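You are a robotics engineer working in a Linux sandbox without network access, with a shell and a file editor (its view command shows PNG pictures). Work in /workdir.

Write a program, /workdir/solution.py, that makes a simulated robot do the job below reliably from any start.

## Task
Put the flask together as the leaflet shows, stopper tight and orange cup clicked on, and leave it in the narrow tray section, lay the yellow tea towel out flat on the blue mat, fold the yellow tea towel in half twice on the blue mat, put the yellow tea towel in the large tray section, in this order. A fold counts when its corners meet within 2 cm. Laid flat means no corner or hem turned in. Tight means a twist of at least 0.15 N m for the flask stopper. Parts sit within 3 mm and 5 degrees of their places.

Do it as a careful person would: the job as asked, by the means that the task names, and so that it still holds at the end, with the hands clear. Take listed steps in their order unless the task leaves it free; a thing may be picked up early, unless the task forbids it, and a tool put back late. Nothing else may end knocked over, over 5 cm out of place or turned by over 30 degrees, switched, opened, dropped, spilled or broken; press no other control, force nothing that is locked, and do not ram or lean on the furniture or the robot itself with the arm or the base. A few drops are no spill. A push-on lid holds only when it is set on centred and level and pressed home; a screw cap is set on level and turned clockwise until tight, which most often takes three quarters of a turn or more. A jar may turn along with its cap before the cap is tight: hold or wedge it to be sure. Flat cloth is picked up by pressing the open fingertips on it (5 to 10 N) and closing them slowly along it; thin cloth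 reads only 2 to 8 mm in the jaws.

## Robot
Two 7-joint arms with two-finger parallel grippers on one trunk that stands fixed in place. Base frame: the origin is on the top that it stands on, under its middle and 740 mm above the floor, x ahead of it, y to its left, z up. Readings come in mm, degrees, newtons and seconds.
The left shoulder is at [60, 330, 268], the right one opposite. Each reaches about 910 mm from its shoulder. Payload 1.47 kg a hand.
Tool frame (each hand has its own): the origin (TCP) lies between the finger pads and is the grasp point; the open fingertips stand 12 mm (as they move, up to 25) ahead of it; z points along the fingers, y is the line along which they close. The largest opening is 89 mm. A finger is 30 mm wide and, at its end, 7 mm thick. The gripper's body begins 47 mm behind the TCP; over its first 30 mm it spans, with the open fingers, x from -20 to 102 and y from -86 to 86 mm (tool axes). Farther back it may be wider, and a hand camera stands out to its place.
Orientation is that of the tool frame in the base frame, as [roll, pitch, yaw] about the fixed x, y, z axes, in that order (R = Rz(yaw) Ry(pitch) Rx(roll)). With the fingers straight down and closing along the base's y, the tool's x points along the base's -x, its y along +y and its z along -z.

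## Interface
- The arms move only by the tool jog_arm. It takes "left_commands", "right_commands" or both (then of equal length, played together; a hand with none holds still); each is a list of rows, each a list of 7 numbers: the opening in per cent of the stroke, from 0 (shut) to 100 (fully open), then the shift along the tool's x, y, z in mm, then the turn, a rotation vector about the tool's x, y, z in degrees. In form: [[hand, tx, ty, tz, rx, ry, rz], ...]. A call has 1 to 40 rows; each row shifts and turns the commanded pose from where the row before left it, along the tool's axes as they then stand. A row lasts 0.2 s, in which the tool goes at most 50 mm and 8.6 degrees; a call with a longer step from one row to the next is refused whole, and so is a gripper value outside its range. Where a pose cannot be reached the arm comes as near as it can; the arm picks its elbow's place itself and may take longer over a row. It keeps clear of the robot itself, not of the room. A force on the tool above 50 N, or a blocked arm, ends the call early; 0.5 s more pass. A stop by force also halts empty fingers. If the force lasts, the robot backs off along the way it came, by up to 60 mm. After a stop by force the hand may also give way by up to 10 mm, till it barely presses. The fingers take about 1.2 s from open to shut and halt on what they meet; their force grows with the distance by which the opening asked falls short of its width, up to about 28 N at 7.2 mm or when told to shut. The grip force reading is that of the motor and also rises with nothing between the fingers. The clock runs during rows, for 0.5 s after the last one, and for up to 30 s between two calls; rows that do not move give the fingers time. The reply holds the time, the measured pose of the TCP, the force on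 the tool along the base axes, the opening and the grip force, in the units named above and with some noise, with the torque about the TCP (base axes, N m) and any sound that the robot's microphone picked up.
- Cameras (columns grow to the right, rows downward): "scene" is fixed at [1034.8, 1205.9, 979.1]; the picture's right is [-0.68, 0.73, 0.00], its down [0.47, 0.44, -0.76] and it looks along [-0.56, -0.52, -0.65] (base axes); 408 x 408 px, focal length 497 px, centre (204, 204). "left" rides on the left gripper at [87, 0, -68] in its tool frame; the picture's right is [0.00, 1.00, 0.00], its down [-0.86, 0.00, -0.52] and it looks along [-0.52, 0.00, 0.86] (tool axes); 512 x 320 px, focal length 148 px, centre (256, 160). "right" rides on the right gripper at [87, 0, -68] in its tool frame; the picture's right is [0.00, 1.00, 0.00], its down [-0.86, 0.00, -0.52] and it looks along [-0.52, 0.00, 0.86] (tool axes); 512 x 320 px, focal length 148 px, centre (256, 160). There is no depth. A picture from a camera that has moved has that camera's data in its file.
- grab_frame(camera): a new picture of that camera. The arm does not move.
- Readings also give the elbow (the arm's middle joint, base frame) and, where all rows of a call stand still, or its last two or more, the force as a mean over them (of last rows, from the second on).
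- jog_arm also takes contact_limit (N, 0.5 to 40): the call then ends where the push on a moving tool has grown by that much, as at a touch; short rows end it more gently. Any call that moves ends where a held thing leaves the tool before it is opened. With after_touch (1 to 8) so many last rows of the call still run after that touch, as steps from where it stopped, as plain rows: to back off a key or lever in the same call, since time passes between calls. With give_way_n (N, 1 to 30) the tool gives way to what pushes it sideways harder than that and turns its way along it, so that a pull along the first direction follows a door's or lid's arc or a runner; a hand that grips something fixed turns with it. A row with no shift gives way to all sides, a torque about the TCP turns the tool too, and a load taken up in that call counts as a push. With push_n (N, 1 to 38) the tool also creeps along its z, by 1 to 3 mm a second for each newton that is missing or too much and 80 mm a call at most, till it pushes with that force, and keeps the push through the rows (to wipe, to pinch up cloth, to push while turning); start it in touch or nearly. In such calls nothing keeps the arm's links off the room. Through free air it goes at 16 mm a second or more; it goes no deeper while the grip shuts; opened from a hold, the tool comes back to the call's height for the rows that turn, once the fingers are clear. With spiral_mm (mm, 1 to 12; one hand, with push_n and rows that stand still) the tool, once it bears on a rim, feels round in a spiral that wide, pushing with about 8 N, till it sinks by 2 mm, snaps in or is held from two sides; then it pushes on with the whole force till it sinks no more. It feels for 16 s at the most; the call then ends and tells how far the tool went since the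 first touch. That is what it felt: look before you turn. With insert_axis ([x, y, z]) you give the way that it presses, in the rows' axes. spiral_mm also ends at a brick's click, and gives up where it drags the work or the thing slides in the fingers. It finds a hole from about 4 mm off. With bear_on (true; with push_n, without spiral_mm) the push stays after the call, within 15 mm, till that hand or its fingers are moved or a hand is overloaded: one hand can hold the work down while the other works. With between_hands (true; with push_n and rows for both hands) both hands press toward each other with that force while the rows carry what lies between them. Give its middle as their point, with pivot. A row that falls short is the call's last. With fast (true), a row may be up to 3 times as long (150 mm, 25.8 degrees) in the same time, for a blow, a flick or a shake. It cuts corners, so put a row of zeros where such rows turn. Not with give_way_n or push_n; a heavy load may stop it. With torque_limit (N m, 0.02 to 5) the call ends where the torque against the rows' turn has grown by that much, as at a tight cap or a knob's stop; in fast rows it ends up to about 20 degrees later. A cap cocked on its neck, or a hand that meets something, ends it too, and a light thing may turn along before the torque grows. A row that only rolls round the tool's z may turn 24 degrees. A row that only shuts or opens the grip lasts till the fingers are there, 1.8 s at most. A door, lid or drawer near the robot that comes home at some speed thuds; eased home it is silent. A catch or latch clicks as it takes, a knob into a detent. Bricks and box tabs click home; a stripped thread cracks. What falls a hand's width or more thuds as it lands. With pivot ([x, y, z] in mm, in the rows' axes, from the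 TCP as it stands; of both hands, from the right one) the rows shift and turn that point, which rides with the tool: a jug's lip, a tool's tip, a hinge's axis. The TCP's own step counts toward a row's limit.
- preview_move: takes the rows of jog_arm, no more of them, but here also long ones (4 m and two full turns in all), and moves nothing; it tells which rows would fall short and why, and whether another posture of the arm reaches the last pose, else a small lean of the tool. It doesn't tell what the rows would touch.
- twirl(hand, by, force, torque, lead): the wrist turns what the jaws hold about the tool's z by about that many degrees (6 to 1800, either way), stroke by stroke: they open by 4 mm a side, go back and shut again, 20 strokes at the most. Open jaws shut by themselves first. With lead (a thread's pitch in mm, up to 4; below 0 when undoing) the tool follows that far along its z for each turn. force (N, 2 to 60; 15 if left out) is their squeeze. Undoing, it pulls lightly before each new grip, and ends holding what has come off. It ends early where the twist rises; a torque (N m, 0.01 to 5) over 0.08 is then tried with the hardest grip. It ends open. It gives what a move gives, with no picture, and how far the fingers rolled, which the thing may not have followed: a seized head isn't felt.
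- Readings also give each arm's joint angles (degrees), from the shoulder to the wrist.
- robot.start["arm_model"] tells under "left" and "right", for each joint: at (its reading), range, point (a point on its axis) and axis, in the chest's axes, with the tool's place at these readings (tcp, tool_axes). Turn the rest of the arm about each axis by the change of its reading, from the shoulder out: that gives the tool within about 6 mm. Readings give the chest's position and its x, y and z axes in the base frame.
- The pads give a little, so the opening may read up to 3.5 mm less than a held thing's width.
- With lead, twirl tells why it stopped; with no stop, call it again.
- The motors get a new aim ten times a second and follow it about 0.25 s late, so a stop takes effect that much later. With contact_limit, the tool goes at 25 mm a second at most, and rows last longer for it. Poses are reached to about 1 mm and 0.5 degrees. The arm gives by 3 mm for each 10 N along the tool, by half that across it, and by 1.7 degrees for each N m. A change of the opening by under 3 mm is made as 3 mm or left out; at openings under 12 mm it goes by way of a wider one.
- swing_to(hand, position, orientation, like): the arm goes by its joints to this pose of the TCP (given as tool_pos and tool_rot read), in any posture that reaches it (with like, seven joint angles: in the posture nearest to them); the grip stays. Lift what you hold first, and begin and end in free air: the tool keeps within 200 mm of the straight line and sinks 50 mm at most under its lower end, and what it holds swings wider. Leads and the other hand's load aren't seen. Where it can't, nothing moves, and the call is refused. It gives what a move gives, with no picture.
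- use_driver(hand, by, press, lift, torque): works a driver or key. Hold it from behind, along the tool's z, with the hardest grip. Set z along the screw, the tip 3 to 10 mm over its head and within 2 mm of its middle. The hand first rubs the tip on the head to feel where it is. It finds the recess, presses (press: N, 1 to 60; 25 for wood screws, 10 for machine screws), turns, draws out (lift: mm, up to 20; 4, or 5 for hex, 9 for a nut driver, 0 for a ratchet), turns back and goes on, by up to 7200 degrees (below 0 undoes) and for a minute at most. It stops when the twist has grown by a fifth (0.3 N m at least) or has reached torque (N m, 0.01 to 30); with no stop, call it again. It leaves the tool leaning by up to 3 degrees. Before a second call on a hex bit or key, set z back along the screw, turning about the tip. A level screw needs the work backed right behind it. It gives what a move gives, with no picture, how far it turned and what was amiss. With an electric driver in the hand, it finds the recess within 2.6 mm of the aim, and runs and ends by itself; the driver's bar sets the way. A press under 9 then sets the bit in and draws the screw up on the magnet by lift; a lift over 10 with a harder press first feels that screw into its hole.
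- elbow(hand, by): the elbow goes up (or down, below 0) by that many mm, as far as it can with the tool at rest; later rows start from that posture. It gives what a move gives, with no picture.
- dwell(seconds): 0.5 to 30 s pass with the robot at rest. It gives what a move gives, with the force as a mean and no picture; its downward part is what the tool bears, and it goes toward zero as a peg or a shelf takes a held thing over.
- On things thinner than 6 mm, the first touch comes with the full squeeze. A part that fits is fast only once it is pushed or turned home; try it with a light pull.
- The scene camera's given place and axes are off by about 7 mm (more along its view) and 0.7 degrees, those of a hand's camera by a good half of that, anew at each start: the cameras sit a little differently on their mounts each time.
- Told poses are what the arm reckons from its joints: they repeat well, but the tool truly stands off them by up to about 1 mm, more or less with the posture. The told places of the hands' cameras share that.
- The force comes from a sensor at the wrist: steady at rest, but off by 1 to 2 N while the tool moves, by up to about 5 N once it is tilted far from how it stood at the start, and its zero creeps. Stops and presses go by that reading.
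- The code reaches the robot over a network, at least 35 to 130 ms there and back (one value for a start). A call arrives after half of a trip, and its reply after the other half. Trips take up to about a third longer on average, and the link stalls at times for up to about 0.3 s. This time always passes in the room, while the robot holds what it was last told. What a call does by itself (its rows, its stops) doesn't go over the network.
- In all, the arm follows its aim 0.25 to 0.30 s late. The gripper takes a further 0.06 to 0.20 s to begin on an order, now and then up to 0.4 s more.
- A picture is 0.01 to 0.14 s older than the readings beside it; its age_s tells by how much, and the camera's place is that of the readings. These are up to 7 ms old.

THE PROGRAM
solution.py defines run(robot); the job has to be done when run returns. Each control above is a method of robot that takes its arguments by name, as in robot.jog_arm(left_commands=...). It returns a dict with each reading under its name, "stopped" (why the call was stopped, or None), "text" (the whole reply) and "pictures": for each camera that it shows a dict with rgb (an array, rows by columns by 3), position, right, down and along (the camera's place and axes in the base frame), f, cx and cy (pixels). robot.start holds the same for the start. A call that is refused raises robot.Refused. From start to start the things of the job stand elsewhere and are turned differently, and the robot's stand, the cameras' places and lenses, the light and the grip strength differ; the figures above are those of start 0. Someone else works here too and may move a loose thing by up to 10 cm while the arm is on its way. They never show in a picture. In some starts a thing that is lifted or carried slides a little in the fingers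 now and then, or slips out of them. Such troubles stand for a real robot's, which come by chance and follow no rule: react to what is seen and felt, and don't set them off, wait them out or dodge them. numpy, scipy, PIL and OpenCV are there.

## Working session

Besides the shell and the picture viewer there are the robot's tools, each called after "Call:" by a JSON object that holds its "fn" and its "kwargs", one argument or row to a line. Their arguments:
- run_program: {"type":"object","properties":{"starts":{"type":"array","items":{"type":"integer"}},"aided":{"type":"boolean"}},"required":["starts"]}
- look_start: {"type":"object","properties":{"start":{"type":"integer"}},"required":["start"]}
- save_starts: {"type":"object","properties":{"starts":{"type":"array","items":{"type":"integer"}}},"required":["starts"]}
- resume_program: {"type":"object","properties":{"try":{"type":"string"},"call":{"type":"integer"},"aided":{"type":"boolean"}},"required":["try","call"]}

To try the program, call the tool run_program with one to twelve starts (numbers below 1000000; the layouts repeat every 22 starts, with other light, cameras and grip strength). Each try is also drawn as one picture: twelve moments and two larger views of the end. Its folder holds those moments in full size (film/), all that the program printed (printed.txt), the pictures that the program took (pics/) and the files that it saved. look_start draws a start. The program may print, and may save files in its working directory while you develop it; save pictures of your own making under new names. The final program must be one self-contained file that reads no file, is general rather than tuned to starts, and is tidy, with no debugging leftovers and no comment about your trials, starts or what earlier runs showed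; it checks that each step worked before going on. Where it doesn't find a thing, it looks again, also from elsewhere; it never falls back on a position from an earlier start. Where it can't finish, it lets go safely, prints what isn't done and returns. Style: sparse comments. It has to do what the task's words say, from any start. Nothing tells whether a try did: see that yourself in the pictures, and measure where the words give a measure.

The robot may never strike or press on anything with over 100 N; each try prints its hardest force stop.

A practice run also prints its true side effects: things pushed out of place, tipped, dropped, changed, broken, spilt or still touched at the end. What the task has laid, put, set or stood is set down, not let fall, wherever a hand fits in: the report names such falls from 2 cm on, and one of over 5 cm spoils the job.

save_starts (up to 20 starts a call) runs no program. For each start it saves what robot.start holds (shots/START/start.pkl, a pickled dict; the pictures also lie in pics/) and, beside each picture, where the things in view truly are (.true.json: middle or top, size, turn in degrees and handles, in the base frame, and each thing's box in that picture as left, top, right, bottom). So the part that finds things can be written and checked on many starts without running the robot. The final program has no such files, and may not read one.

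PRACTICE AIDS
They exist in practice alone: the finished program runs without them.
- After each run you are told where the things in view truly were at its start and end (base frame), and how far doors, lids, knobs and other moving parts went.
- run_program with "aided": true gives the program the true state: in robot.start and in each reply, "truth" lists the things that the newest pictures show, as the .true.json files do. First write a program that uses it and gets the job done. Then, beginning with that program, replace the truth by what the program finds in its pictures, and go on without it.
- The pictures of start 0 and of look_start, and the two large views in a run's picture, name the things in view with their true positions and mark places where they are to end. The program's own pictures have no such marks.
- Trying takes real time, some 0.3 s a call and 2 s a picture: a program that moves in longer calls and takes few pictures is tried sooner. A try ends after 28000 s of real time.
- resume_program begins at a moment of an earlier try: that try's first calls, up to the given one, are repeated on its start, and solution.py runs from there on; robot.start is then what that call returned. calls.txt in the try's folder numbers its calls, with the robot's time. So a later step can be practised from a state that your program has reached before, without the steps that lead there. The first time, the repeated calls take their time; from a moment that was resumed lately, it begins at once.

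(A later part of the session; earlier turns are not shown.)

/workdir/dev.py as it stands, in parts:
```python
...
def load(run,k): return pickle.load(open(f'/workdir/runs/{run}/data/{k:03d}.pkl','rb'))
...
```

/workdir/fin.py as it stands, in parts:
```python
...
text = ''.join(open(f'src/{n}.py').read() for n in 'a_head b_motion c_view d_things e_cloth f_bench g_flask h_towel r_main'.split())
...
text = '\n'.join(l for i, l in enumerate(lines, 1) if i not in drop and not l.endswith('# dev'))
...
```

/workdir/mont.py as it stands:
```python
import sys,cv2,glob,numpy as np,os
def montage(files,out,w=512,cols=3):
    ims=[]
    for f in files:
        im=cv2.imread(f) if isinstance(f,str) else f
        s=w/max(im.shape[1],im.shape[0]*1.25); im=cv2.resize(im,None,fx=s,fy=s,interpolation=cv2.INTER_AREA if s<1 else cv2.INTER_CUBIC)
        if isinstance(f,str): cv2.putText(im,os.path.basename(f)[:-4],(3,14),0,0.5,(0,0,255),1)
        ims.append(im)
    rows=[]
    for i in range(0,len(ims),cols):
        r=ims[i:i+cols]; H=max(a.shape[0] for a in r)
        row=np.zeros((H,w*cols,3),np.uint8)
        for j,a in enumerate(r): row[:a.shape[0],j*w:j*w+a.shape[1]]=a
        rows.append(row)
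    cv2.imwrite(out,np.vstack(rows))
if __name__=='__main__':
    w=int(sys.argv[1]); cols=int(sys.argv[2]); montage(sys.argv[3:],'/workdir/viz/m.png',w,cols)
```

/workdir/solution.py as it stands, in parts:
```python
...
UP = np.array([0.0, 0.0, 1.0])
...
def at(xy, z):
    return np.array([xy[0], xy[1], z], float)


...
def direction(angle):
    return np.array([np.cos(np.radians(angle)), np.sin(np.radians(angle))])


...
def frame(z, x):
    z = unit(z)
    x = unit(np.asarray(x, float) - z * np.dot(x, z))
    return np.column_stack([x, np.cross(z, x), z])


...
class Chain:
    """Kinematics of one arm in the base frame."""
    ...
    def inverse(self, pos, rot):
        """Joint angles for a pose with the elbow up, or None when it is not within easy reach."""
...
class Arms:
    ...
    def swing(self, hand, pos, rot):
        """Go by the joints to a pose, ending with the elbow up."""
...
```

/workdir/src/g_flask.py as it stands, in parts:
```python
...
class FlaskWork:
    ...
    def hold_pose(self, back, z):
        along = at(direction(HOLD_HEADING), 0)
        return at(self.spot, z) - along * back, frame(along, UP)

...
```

View /workdir/runs/067_start146/film.png

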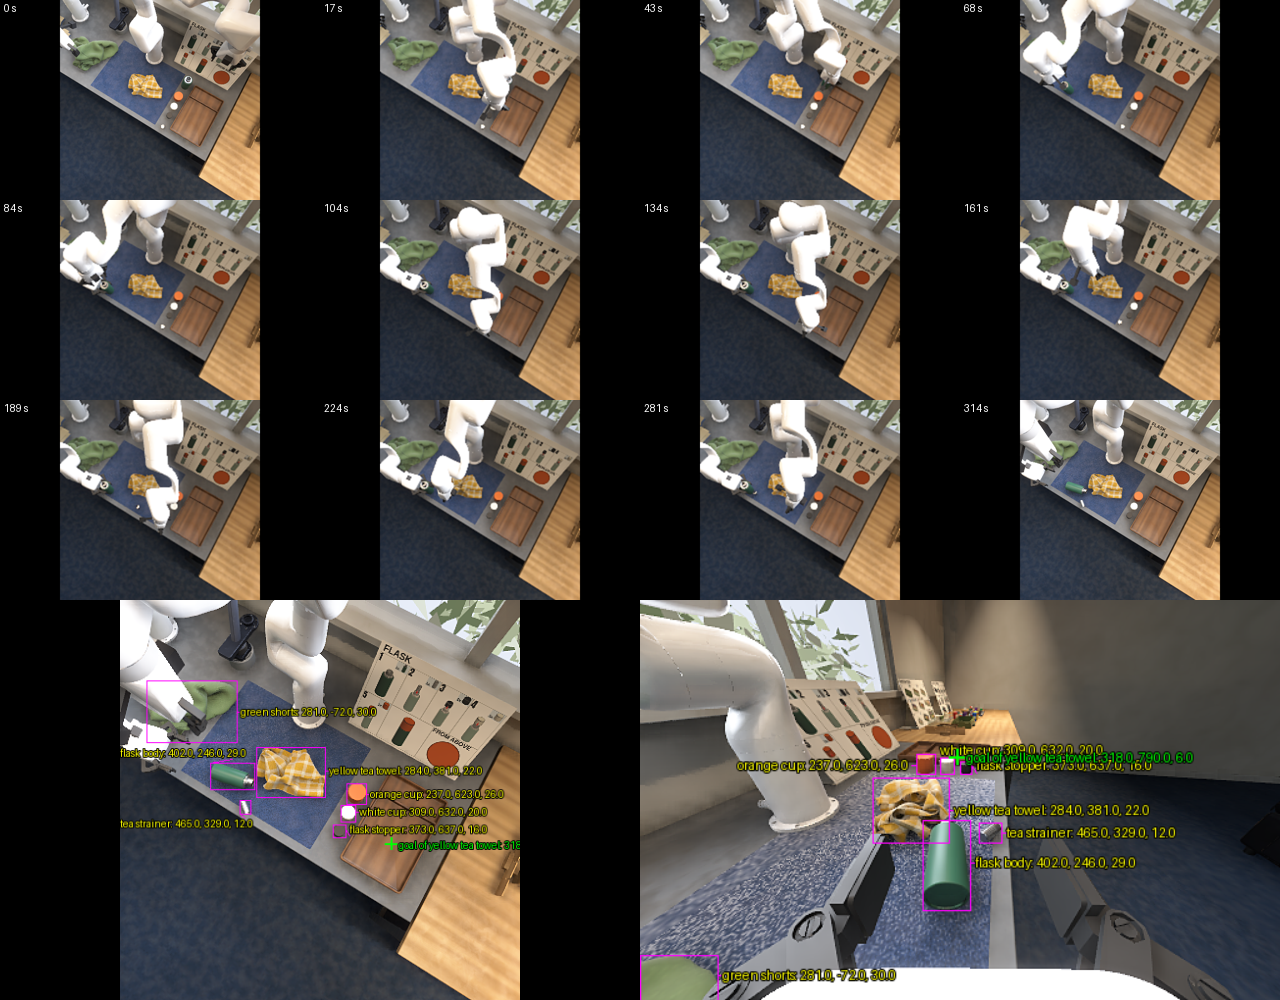

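View /workdir/runs/067_start148/film.png

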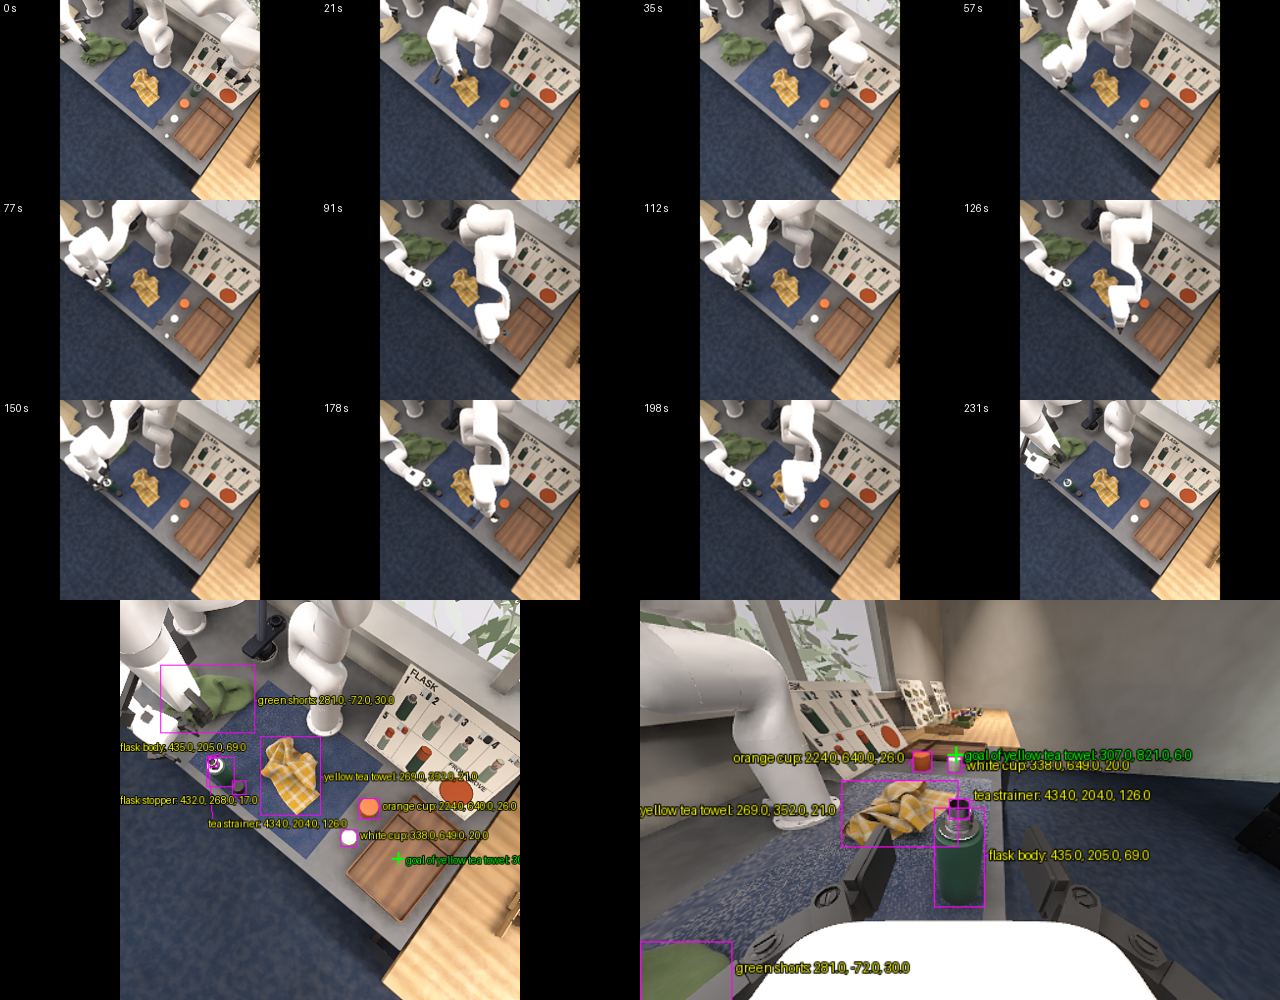

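```bash
cd /workdir && sed -n 121,286p solution.py && sed -n 512,606p solution.py && cat t_ex.py | head -40; sed -n 1,30p un.py
```

```text
class Arms:
    """Moves the hands to poses given in the base frame."""

    def __init__(self, robot):
        self.robot = robot
        self.state = robot.start
        chest = np.array(robot.start['chest position'], float)
        self.chain = {h: Chain(robot.start['arm_model'][h], chest) for h in (LEFT, RIGHT)}
        self.grip = {h: self.percent(self.width(h)) if self.width(h) > 9 else 0.0 for h in (LEFT, RIGHT)}
        self.aim = {h: (self.pos(h), self.rot(h)) for h in (LEFT, RIGHT)}

    def pos(self, hand):
        return np.array(self.state[hand + '_tool_pos'], float)

    def rot(self, hand):
        return Rotation.from_euler('xyz', self.state[hand + '_tool_rot'], degrees=True).as_matrix()

    def joints(self, hand):
        return np.array(self.state[hand + '_joint angles'], float)

    def width(self, hand):
        return float(self.state[hand + '_grip_width'])

    def force(self, hand):
        return np.array(self.state[hand + '_force'], float)

    def outward(self, hand, xy):
        return heading(np.asarray(xy)[:2] - self.chain[hand].base)

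    @staticmethod
    def percent(width):
        return float(np.clip(width / 0.89, 0, 100))

    def call(self, name, aims=None, **args):
        """Call the robot, and keep track of the poses that the next rows start from."""
        self.state = getattr(self.robot, name)(**args)
        for hand, aim in (aims or {}).items():
            near = aim and dist(aim[0], self.pos(hand)) < 3 and np.abs(rotvec(aim[1].T @ self.rot(hand))).max() < 2
            self.aim[hand] = aim if near and not self.state['stopped'] else (self.pos(hand), self.rot(hand))
        return self.state

    def jog(self, rows, aims=None, **options):
        commands = {h + '_commands': [[float(v) for v in row] for row in r] for h, r in rows.items()}
        return self.call('jog_arm', aims or dict.fromkeys(rows), **commands, **options)

    def still(self, hand, count=1):
        return [[self.grip[hand], 0, 0, 0, 0, 0, 0]] * count

    def set_grip(self, widths):
        for hand, width in widths.items():
            self.grip[hand] = self.percent(width)
        return self.jog({h: self.still(h) for h in widths}, {h: self.aim[h] for h in widths})

    def leg(self, hand, start, goal, joints, around):
        """A function from 0..1 to poses, the number of rows it needs, and the joints at its end."""
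        (p0, r0), (p1, r1) = start, goal
        chain = self.chain[hand]
        swing = np.cross(UP, r0.T @ r1[:, 2])
        swing = unit(swing) * np.degrees(np.arctan2(np.linalg.norm(swing), r0[:, 2] @ r1[:, 2]))
        roll = rotvec((r0 @ turn(swing)).T @ r1)[2]
        if around or abs(roll) > 20:
            end = chain.inverse(p1, r1)
            if end is not None:
                roll += 360 * round((chain.roll_between(joints, end) - roll) / 360)
                joints = end
        a, b = p0[:2] - chain.base, p1[:2] - chain.base

        def pose(s):
            p = p0 + (p1 - p0) * s
            if around:
                radius = np.linalg.norm(a) * (1 - s) + np.linalg.norm(b) * s
                p[:2] = chain.base + radius * direction(heading(a) * (1 - s) + heading(b) * s)
            return p, r0 @ turn(swing * s) @ turn(UP * roll * s)

        marks = [pose(s)[0] for s in np.linspace(0, 1, 9)]
        length = 8 * max(dist(u, v) for u, v in zip(marks, marks[1:]))
        return pose, length, np.hypot(np.linalg.norm(swing), roll), joints

    def move(self, ways, step=45.0, around=False, hold=0, **options):
        """Lead each hand through its list of (position, orientation); the hands keep in step."""
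        poses = {h: [self.aim[h]] for h in ways}
        joints = {h: self.joints(h) for h in ways}
        for goals in zip(*ways.values()):
            legs, count = {}, 1
            for hand, (p, r) in zip(ways, goals):
                start = poses[hand][-1]
                goal = np.asarray(p, float), start[1] if r is None else r
                legs[hand], length, angle, joints[hand] = self.leg(hand, start, goal, joints[hand], around)
                count = max(count, int(np.ceil(length / step)), int(np.ceil(angle / 8.2)))
            for hand in ways:
                poses[hand] += [legs[hand](i / count) for i in range(1, count + 1)]
        rows = {h: [[self.grip[h], *(r0.T @ (p1 - p0)), *rotvec(r0.T @ r1)]
                    for (p0, r0), (p1, r1) in zip(way, way[1:])] + self.still(h, hold)
                for h, way in poses.items()}
        for first in range(0, len(rows[next(iter(rows))]), 40):
            aims = {h: way[:first + 41][-1] for h, way in poses.items()}
            self.jog({h: r[first:first + 40] for h, r in rows.items()}, aims, **options)
            if self.state['stopped']:
                return False
        return all(dist(self.pos(h), poses[h][-1][0]) < 8 for h in ways)

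    def go(self, hand, pos, rot=None, **options):
        return self.move({hand: [(pos, rot)]}, **options)

    def rise(self, hand, z):
        if self.pos(hand)[2] < z - 3:
            self.go(hand, at(self.aim[hand][0], z))

    def swing(self, hand, pos, rot):
        """Go by the joints to a pose, ending with the elbow up."""
        pos = np.asarray(pos, float)
        like = self.chain[hand].inverse(pos, rot)
        if like is None:
            raise Trouble(f'the {hand} hand does not reach {pos.round()}')
        pitch = -np.arcsin(np.clip(rot[2, 0], -1, 1))
        yaw = np.arctan2(rot[1, 0], rot[0, 0]) if np.hypot(*rot[:2, 0]) > 1e-6 else 0.0
        rest = (turn(UP * np.degrees(yaw)) @ turn([0, np.degrees(pitch), 0])).T @ rot
        angles = np.degrees([np.arctan2(rest[2, 1], rest[1, 1]), pitch, yaw])
        try:
            self.call('swing_to', {hand: (pos, rot)}, hand=hand, position=pos.tolist(), orientation=angles.tolist(),
                      like=like.tolist())
        except self.robot.Refused:
            if not self.go(hand, pos, rot, around=True):
                raise Trouble(f'the {hand} hand finds no way to {pos.round()}') from None

    def tidy(self, hand):
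        """Bring a drifted elbow back up."""
        if abs(self.joints(hand)[2]) > 25 or self.state[hand + '_elbow'][0] < ELBOW_LIMIT:
            self.call('elbow', {hand: self.aim[hand]}, hand=hand, by=150)

    def travel(self, hand, pos, rot, over):
        """Go to a pose, crossing the table no lower than `over`."""
        if dist(self.pos(hand)[:2], pos[:2]) < 20:
            over = 0
        self.rise(hand, over)
        self.swing(hand, at(pos, max(over, pos[2])), rot)
        if over > pos[2]:
            self.go(hand, pos, hold=1)

    def reach(self, hand, tips, yaw, twists=(0,), over=0):
        """A pose with the shut fingertips at a point, closing level, leaning as little as the reach allows."""
        for lean, twist in sorted(product(LEANS, twists), key=lambda c: 2 * abs(c[0]) + abs(c[1])):
            pos, rot = tips_at(tips, down(yaw + twist, lean, yaw + twist))
            if all(self.chain[hand].inverse(at(pos, z), rot) is not None for z in {pos[2], max(pos[2], over)}):
                return pos, rot
        raise Trouble(f'the {hand} hand does not reach {np.round(tips)}')

    def shift(self, hands, *steps, **options):
        """Move hands by steps from where they truly are, which after a push is not where they were sent."""
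        self.move({h: [(self.pos(h) + s, None) for s in np.cumsum(steps, axis=0)] for h in hands}, **options)
        self.aim.update({h: (self.pos(h), self.rot(h)) for h in hands})

    def feel(self, hand, z, limit=3, step=5):
        """Go straight down to z, or to the first touch; tell whether there was one."""
        self.go(hand, at(self.aim[hand][0], z), step=step, contact_limit=limit)
        return bool(self.state['stopped'])

    def push(self, hand, force, **options):
        return self.jog({hand: self.still(hand, 5)}, push_n=force, **options)

    def tips(self, hand):
        return self.pos(hand) + self.rot(hand)[:, 2] * fingers(self.width(hand))

    def picture(self, camera):
        return self.robot.grab_frame(camera=camera)['pictures'][camera]

class Part(NamedTuple):
    """An upright round part, in mm."""
    name: str
    tinted: Callable
    width: float
    height: float
    rims: tuple         # radii of the circles that its top shows
    depth: float        # how far down the fingertips take it
    set_on: float       # its top above the flask's foot when it is let go
    home: float         # its top above the flask's foot when it is in place


def is_grey(warm, red):
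    return (np.abs(warm) < 0.35) & (np.abs(red) < 0.2)


def is_green(warm, red):
    return (red < -0.2) & (warm > red)


def is_orange(warm, red):
    return (red > 0.15) & (red > 0.45 * warm)


BODY = Part('flask body', is_green, 58, 136, (12.5, 15.5), 56, 136, 136)
STRAINER = Part('strainer', is_grey, 22, 42, (9.0, 11.3), 18, 156, 146)
STOPPER = Part('stopper', is_grey, 39, 31, (18.5,), 22, 156, 149)
WHITE_CUP = Part('white cup', is_grey, 47, 40, (22.0,), 26, 157, 157)
ORANGE_CUP = Part('orange cup', is_orange, 58, 52, (27.5,), 32, 169, 164)
FLASK = ORANGE_CUP._replace(name='flask', height=164, depth=56)
PARTS = BODY, ORANGE_CUP, WHITE_CUP, STOPPER, STRAINER


def roundness(view, grid, z, radius, width):
    """How well the edges seen at height z run along a circle about each cell (-1 to 1), and where it is seen."""
    colours, seen = view.sample(grid.points(z))
    logs = cv2.GaussianBlur(np.log(colours), (0, 0), 0.7 * width / grid.cell)
    dx, dy = np.gradient(logs, grid.cell, axis=(0, 1))
    weight = seen / ((dx * dx + dy * dy).sum(2) + (0.06 / width) ** 2)
    steps = np.arange(-int((radius + 3 * width) / grid.cell), int((radius + 3 * width) / grid.cell) + 1) * grid.cell
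    x, y = np.meshgrid(steps, steps, indexing='ij')
    ring = np.exp(-0.5 * ((np.hypot(x, y) - radius) / width) ** 2)
    ring /= ring.sum()
    angle = 2 * np.arctan2(y, x)
    score = (cv2.filter2D((dx * dx - dy * dy).sum(2) * weight, -1, ring * np.cos(angle))
             + cv2.filter2D(2 * (dx * dy).sum(2) * weight, -1, ring * np.sin(angle)))
    return score, cv2.filter2D(seen.astype(float), -1, ring)


def peak(grid, score):
    i, j = np.unravel_index(np.argmax(score), score.shape)
    near = score[max(i - 1, 0):i + 2, max(j - 1, 0):j + 2]
    shift = np.zeros(2)
    if near.shape == (3, 3):
        for axis, (a, b, c) in enumerate((near[:, 1], near[1, :])):
            shift[axis] = 0.5 * (a - c) / min(a - 2 * b + c, -1e-9)
    return grid.place((i, j) + shift), float(score[i, j])


def part_map(views, part, grid):
    rim = np.mean(part.rims)
    scores, seen = zip(*[roundness(view, grid, part.height, rim, 1.6) for view in views])
    score = sum(scores) / np.maximum(sum(seen), 1.5)
    tint = vote(views, part.tinted, 0.3 * part.height if part is BODY else part.height, grid)
    tint = ndimage.uniform_filter(tint, int(1.3 * rim / grid.cell))
    return score * np.clip(tint / 0.5, 0.2 if part.tinted is is_grey else 0.5, 1)      # glare can wash a colour out


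def find_parts(views, parts, taken=()):
    """Where each part most likely stands; `taken` lists (place, radius) where none can be."""
    places, taken = {}, list(taken)
    for part in parts:
        score = part_map(views, part, TABLE)
        for xy, radius in taken:
            score[TABLE.within(xy, radius + part.width / 2 - 4)] = 0
        xy, best = peak(TABLE, score)
        if best > 0.3:
            places[part] = xy
            taken.append((xy, part.width / 2))
    return places


def find_top(view, part, near, z):
    """The middle of a part's top circle close to a guess, or None."""
    grid = Grid(near - 60, near + 60, 0.6)
    score = np.mean([roundness(view, grid, z, rim, 0.8)[0] for rim in part.rims], axis=0)
    foot = roundness(view, grid, z - part.height, part.width / 2, 1.2)[0] if part is STOPPER else 0
    rough = peak(grid, np.where(grid.within(near, 12), score + 0.6 * foot, 0))[0]   # a dark foot could pass for a top
    xy, best = peak(grid, np.where(grid.within(rough, 3), score, 0))
    return xy if best > 0.3 and dist(xy, near) < 11 else None


TRAY_SIZE, TRAY_HEIGHT, TRAY_FLOOR = np.array([345.0, 220.0]), 28, 6
NARROW_AT, DIVIDER_AT, LARGE_AT = -127, -85, 42

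import sys
from un import *
from mont import montage
ims=[]
for run in sys.argv[1:]:
  P,lens,mat,tray,views=survey('065_start'+run)
  for k,c,f in P:
    d=pic(f)
    if c!=LEFT or k<200 or abs(d['position'][2]-238)>4: continue
    v=View(d,lens[c]); intray=d['position'][1]>tray.centre[1]-120; z=13 if intray else 8
    try: s=Sheet([v],Heap(v,mat,z).box,z)
    except Trouble: print(run,k,'none'); continue
    sg=(1,-1) if intray else (1,1)
    print(run,k,'tray' if intray else 'mat','w %d %d l %d %d flaps %.2f gaps %s diag %s' % (*s.spans[0], *s.spans[1], s.flaps, [round(s.gap(c)) for c in CORNERS], np.round(s.diagonals)),s.is_packet(s.box.corner(sg),7,3.5*intray), round(large_section(tray).outside(s.outline).max()) if intray else '')
    G=Grid(s.box.centre-135,s.box.centre+135,1.0); col,se=v.sample(G.points(z))
    im=np.clip(col*se[...,None]*230/np.percentile(col[...,0],97),0,255).astype(np.uint8)[...,::-1].copy()
    cv2.putText(im,f'{run}:{k}',(5,16),0,.6,(255,255,255),2); ims.append(im)
montage(ims[-28:],'viz/m.png',280,7)
import glob,json,cv2,numpy as np
import solution as S
from solution import *
def pics(run,cam=None):
    out=[]
    for f in sorted(glob.glob(f'runs/{run}/pics/*.json'),key=lambda f:int(f.split('/')[-1].split('_')[0])):
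        k,c=f.split('/')[-1][:-5].split('_')[:2]
        if int(k)==0 or f.endswith('true.json'): continue
        out.append((int(k),c,f))
    return out
def pic(f):
    d=json.load(open(f)); d['rgb']=cv2.imread(f[:-4]+'png')[...,::-1]; return d
def survey(run):
    P=pics(run); lens={LEFT:Lens(),RIGHT:Lens()}
    vs=[View(pic(f),lens[c]) for k,c,f in P[:8]]
    views,others=vs[:2]+vs[5:7],vs[2:5]
    balance(views); balance(others)
    mat=calibrate(views+vs[7:],rough_mat(views),True); calibrate(others,mat,False)
    return P,lens,mat,find_tray(views),views
```

```bash
cd /workdir && python3 - <<'E'
from PIL import Image
import glob
fs=['runs/067_start148/pics/%03d_left.png'%i for i in (119,121,123,127,130,132,135,137,141)]+['runs/067_start146/pics/%03d_left.png'%i for i in (220,222,224)]
W=Image.new('RGB',(512*3,320*4))
for i,f in enumerate(fs): W.paste(Image.open(f).convert('RGB'),(512*(i%3),320*(i//3)))
W.save('viz/m.png')
E
sed -n 84,112p runs/067_start148/calls.txt | tr '\n' ';'; echo; sed -n 1,45p runs/067_start145/calls.txt | tr '\n' ';'
```

```text
84 142.6 s jog_arm;85 144.2 s jog_arm;86 146.2 s jog_arm;87 147.1 s elbow;88 149.3 s jog_arm;89 150.1 s jog_arm;90 151.4 s swing_to;91 152.8 s jog_arm;92 152.8 s grab_frame;93 154.1 s jog_arm;94 157.5 s swing_to;95 157.5 s grab_frame;96 160.1 s swing_to;97 160.1 s grab_frame;98 162.7 s swing_to;99 162.7 s grab_frame;100 165.9 s swing_to;101 166.0 s grab_frame;102 168.9 s swing_to;103 170.3 s jog_arm;104 170.4 s grab_frame;105 171.6 s jog_arm;106 175.2 s swing_to;107 175.2 s grab_frame;108 177.8 s swing_to;109 177.8 s grab_frame;110 180.4 s swing_to;111 180.4 s grab_frame;112 183.7 s swing_to;
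1 1.7 s swing_to;2 1.9 s grab_frame;3 4.7 s swing_to;4 4.8 s grab_frame;5 7.9 s swing_to;6 8.1 s grab_frame;7 10.7 s swing_to;8 10.8 s grab_frame;9 13.0 s swing_to;10 13.1 s grab_frame;11 16.6 s swing_to;12 19.2 s swing_to;13 19.4 s grab_frame;14 22.8 s swing_to;15 22.9 s grab_frame;16 26.3 s swing_to;17 26.5 s grab_frame;18 29.5 s jog_arm;19 31.8 s swing_to;20 32.9 s jog_arm;21 33.0 s grab_frame;22 37.4 s swing_to;23 37.6 s grab_frame;24 38.8 s swing_to;25 40.1 s jog_arm;26 43.8 s jog_arm;27 46.0 s jog_arm;28 47.2 s jog_arm;29 53.1 s jog_arm;30 54.5 s elbow;31 55.6 s jog_arm;32 56.7 s jog_arm;33 59.5 s jog_arm;34 60.7 s jog_arm;35 62.2 s jog_arm;36 63.6 s swing_to;37 63.7 s grab_frame;38 68.1 s swing_to;39 68.2 s grab_frame;40 69.5 s jog_arm;41 71.8 s jog_arm;42 72.7 s jog_arm;43 75.0 s jog_arm;
```

View /workdir/viz/m.png

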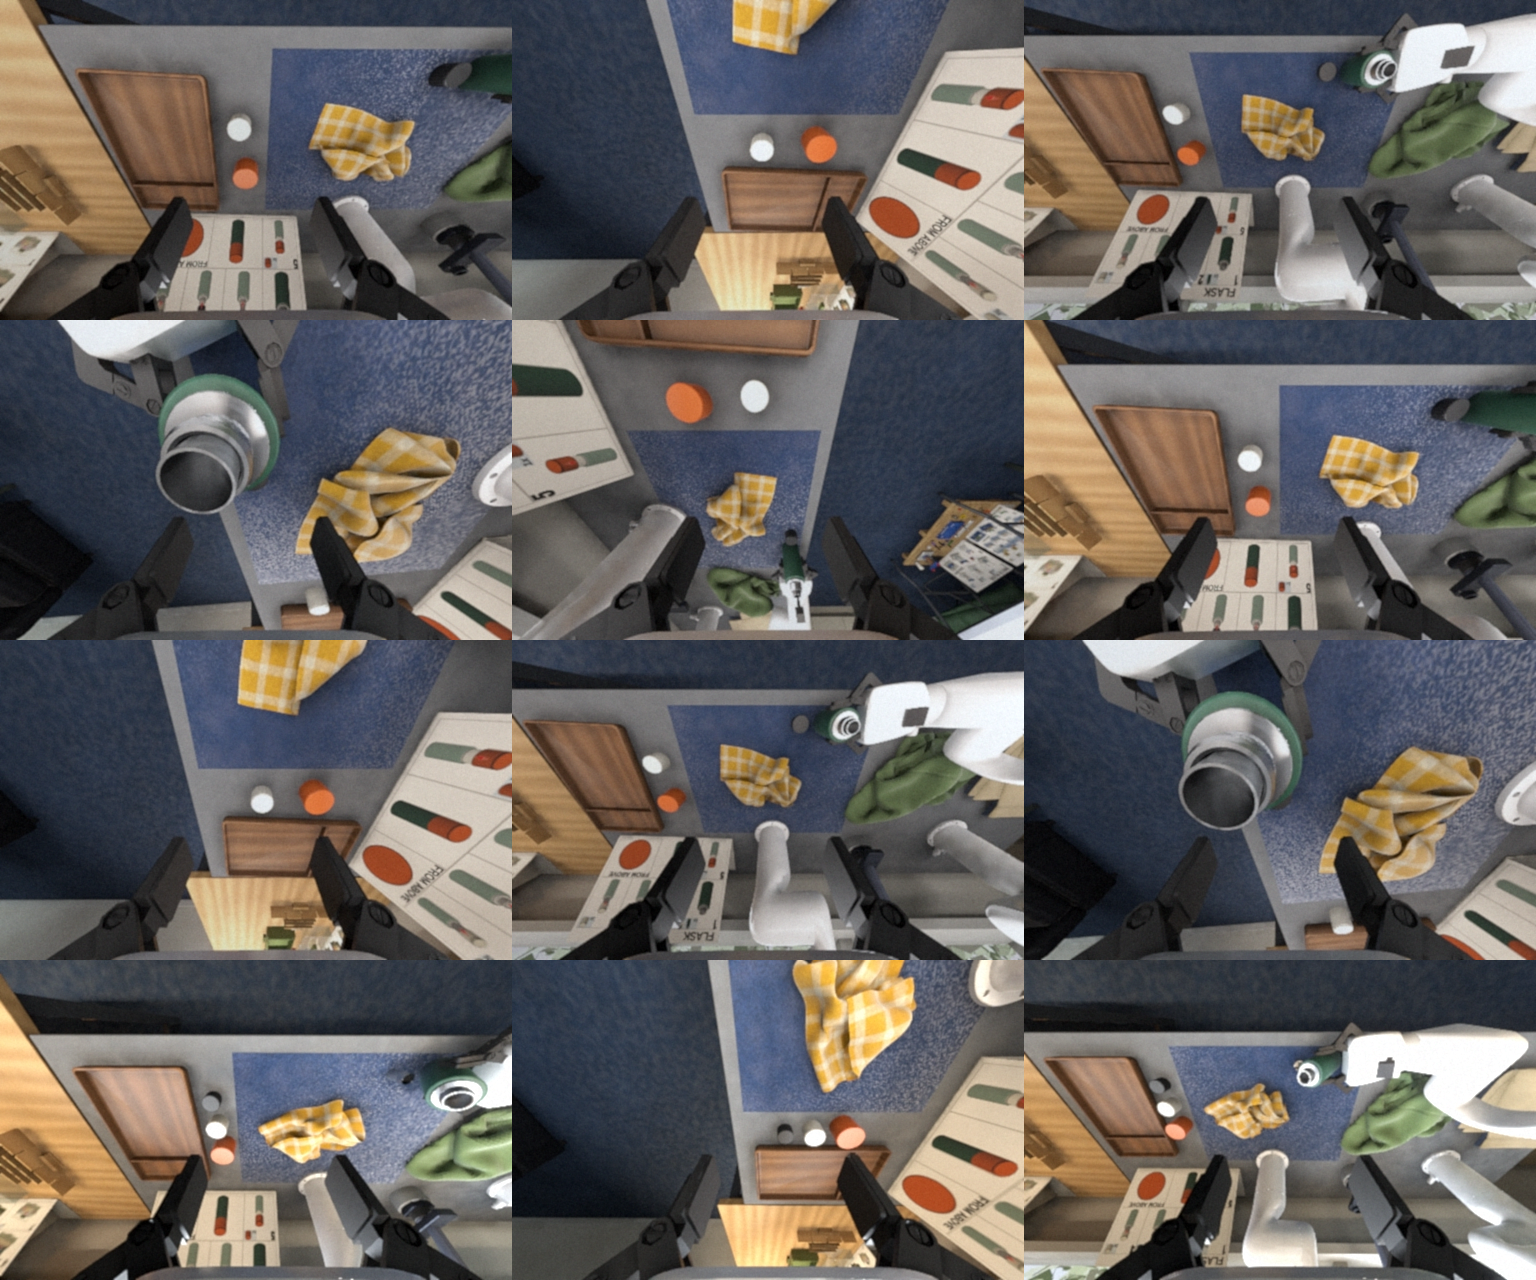

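Call:
{"fn": "save_starts", "kwargs": {
  "starts": [145]
}}

```text
shots/145: start.pkl, pics/000_scene.true.json, pics/000_right.true.json, pics/000_left.true.json
```

```bash
cd /workdir && sed -n 66,119p solution.py && grep -n "hold_pose" src/*.py && python3 - <<'E'
import pickle,glob,numpy as np
from solution import *
def test(f):
    s=pickle.load(open(f,'rb'))
    ch=Chain(s['arm_model'][RIGHT],np.array(s['chest position'],float))
    al=at(direction(100),0)
    out=[]
    for back,z in (200,210),(200,170),(160,210),(160,170),(200,130),(140,130),(75,65),(6,65):
        q=ch.inverse(at((435,202),z)-al*back,frame(al,UP))
        out.append(None if q is None else np.round(q).astype(int).tolist())
    return ch,out
ch,out=test('shots/145/start.pkl')
print(ch.base)
for o in out: print(o)
print(pickle.load(open('shots/145/start.pkl','rb'))['arm_model'][RIGHT])
E
```

```text
ELBOW_LIMIT = -105      # the elbows keep ahead of this x, clear of the window
LEANS = range(-40, 41, 8)


class Chain:
    """Kinematics of one arm in the base frame."""

    def __init__(self, model, chest):
        self.zero = np.array(model['at'], float)
        self.range = np.array(model['range'], float)
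        self.points = np.array(model['point'], float) + chest
        self.axes = np.array([unit(a) for a in model['axis']])
        self.tcp = np.array(model['tcp'], float) + chest
        self.tool = Rotation.from_matrix(np.array(model['tool_axes'], float).T).as_matrix()
        self.base = self.points[0, :2]
        self.sense = np.sign(self.axes[0, 2])

    def forward(self, q):
        rot, shift = np.eye(3), np.zeros(3)
        points, axes = [], []
        steps = Rotation.from_rotvec(self.axes * (q - self.zero)[:, None], degrees=True).as_matrix()
        for point, axis, step in zip(self.points, self.axes, steps):
            points.append(rot @ point + shift)
            axes.append(rot @ axis)
            shift = shift + rot @ (point - step @ point)
            rot = rot @ step
        return rot @ self.tcp + shift, rot @ self.tool, np.array(points), np.array(axes)

    def inverse(self, pos, rot):
        """Joint angles for a pose with the elbow up, or None when it is not within easy reach."""
        wrist = pos - 200 * rot[:, 2]
        q = np.array([self.sense * heading(wrist[:2] - self.base), 0, 0, 110, 0, 70, 0], float)
        free = [0, 1, 3, 4, 5, 6]
        for count in range(60):
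            p, r, points, axes = self.forward(q)
            if count == 0:
                x = r.T @ rot[:, 0]
                q[6] = heading(x) * np.sign(axes[6] @ r[:, 2])
                continue
            error = np.r_[pos - p, 200 * np.radians(rotvec(rot @ r.T))]
            if np.linalg.norm(error) < 0.5:
                q[6] = wrap(q[6])
                inside = (q > self.range[:, 0] + 6) & (q < self.range[:, 1] - 6)
                return q if inside.all() and q[3] > 30 and points[3, 0] > ELBOW_LIMIT else None
            jac = np.vstack([np.cross(axes, p - points).T, 200 * axes.T])[:, free]
            step = np.degrees(np.linalg.solve(jac.T @ jac + 100 * np.eye(6), jac.T @ error))
            q[free] += step * min(1.0, 20 / np.abs(step).max())
        return None

    def roll_between(self, q0, q1):
        rots = [self.forward(q0 + (q1 - q0) * s)[1] for s in np.linspace(0, 1, 9)]
        return sum(rotvec(a.T @ b)[2] for a, b in zip(rots, rots[1:]))

src/g_flask.py:132:    def hold_pose(self, back, z):
src/g_flask.py:151:        arms.swing(RIGHT, *self.hold_pose(200, 210))
src/g_flask.py:152:        arms.go(RIGHT, *self.hold_pose(75, HOLD_HEIGHT), step=30)
src/g_flask.py:153:        arms.go(RIGHT, *self.hold_pose(6, HOLD_HEIGHT), step=5, contact_limit=5)
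src/g_flask.py:216:        self.arms.move({RIGHT: [self.hold_pose(75, HOLD_HEIGHT), self.hold_pose(200, 210)]}, step=30)
[  60.1 -330. ]
None
None
[16, 53, 0, 98, -85, -87, 29]
[16, 59, 0, 95, -85, -87, 26]
None
[18, 65, 0, 91, -82, -87, 24]
[26, 79, 0, 77, -76, -84, 24]
[32, 83, 0, 67, -70, -79, 29]
{'at': [30.13, 9.46, 10.79, 86.57, -1.79, 84.14, -139.02], 'range': [[-175.0, 175.0], [-116.0, 118.0], [-175.0, 175.0], [-3.0, 181.0], [-175.0, 175.0], [-95.0, 178.0], [-175.0, 175.0]], 'point': [[60.0, -330.0, 0.0], [60.0, -330.0, 0.0], [101.7, -305.8, 289.0], [140.7, -271.8, 280.6], [405.5, -45.0, 322.6], [405.5, -45.0, 322.6], [462.9, 4.8, 225.6]], 'axis': [[0.0, 0.0, 1.0], [-0.502, 0.8648, 0.0], [0.1422, 0.0825, 0.9864], [-0.6529, 0.7568, 0.0308], [0.7511, 0.6522, -0.1022], [-0.6556, 0.7551, -0.0004], [0.0002, -0.0003, -1.0]], 'slides': [False, False, False, False, False, False, False], 'tcp': [463.0, 4.7, 75.8], 'tool_axes': [[-1.0, 0.0002, -0.0002], [0.0002, 1.0, -0.0003], [0.0002, -0.0003, -1.0]]}
```

```bash
cd /workdir && python3 - <<'E'
p='src/g_flask.py'; s=open(p).read()
s=s.replace("""        arms.swing(RIGHT, *self.hold_pose(200, 210))
""","""        ways_in = [self.hold_pose(back, 210) for back in range(200, 119, -20)]
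        arms.swing(RIGHT, *next((p for p in ways_in if arms.chain[RIGHT].inverse(*p) is not None), ways_in[0]))
""")
open(p,'w').write(s)
E
python3 fin.py && diff old/final_v3.py solution.py; python3 - <<'E'
import pickle,glob,numpy as np
from solution import *
al=at(direction(100),0)
for f in ['shots/145/start.pkl']+sorted(glob.glob('shots/*/start.pkl'))[:3]:
    s=pickle.load(open(f,'rb'))
    ch=Chain(s['arm_model'][RIGHT],np.array(s['chest position'],float))
    print(f,[[next((b for b in range(200,119,-20) if ch.inverse(at((x,y),210)-al*b,frame(al,UP)) is not None),None) for y in (110,150,200,250,295)] for x in (420,435,470)])
from PIL import Image,ImageDraw
fs=sorted(glob.glob('runs/067_start146/pics/*_left.png'))
fs=[f for f in fs if int(f.split('/')[-1][:3])>=142][:28]
W=Image.new('RGB',(384*4,240*7))
for i,f in enumerate(fs):
    im=Image.open(f).convert('RGB').resize((384,240)); ImageDraw.Draw(im).text((4,4),f.split('/')[-1][:3],fill='red'); W.paste(im,(384*(i%4),240*(i//4)))
W.save('viz/m.png')
E
```

```text
1636 lines
1038c1038,1039
<         arms.swing(RIGHT, *self.hold_pose(200, 210))
---
>         ways_in = [self.hold_pose(back, 210) for back in range(200, 119, -20)]
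>         arms.swing(RIGHT, *next((p for p in ways_in if arms.chain[RIGHT].inverse(*p) is not None), ways_in[0]))
shots/145/start.pkl [[200, 200, 180, 200, 200], [200, 200, 180, 200, 200], [200, 200, 200, 200, 200]]
shots/0/start.pkl [[200, 200, 200, 200, 200], [200, 200, 200, 200, 200], [200, 200, 200, 200, 200]]
shots/1/start.pkl [[200, 200, 200, 200, 200], [200, 200, 200, 200, 200], [200, 200, 200, 200, 200]]
shots/10/start.pkl [[200, 200, 200, 200, 200], [200, 200, 200, 200, 200], [200, 200, 200, 200, 200]]
```

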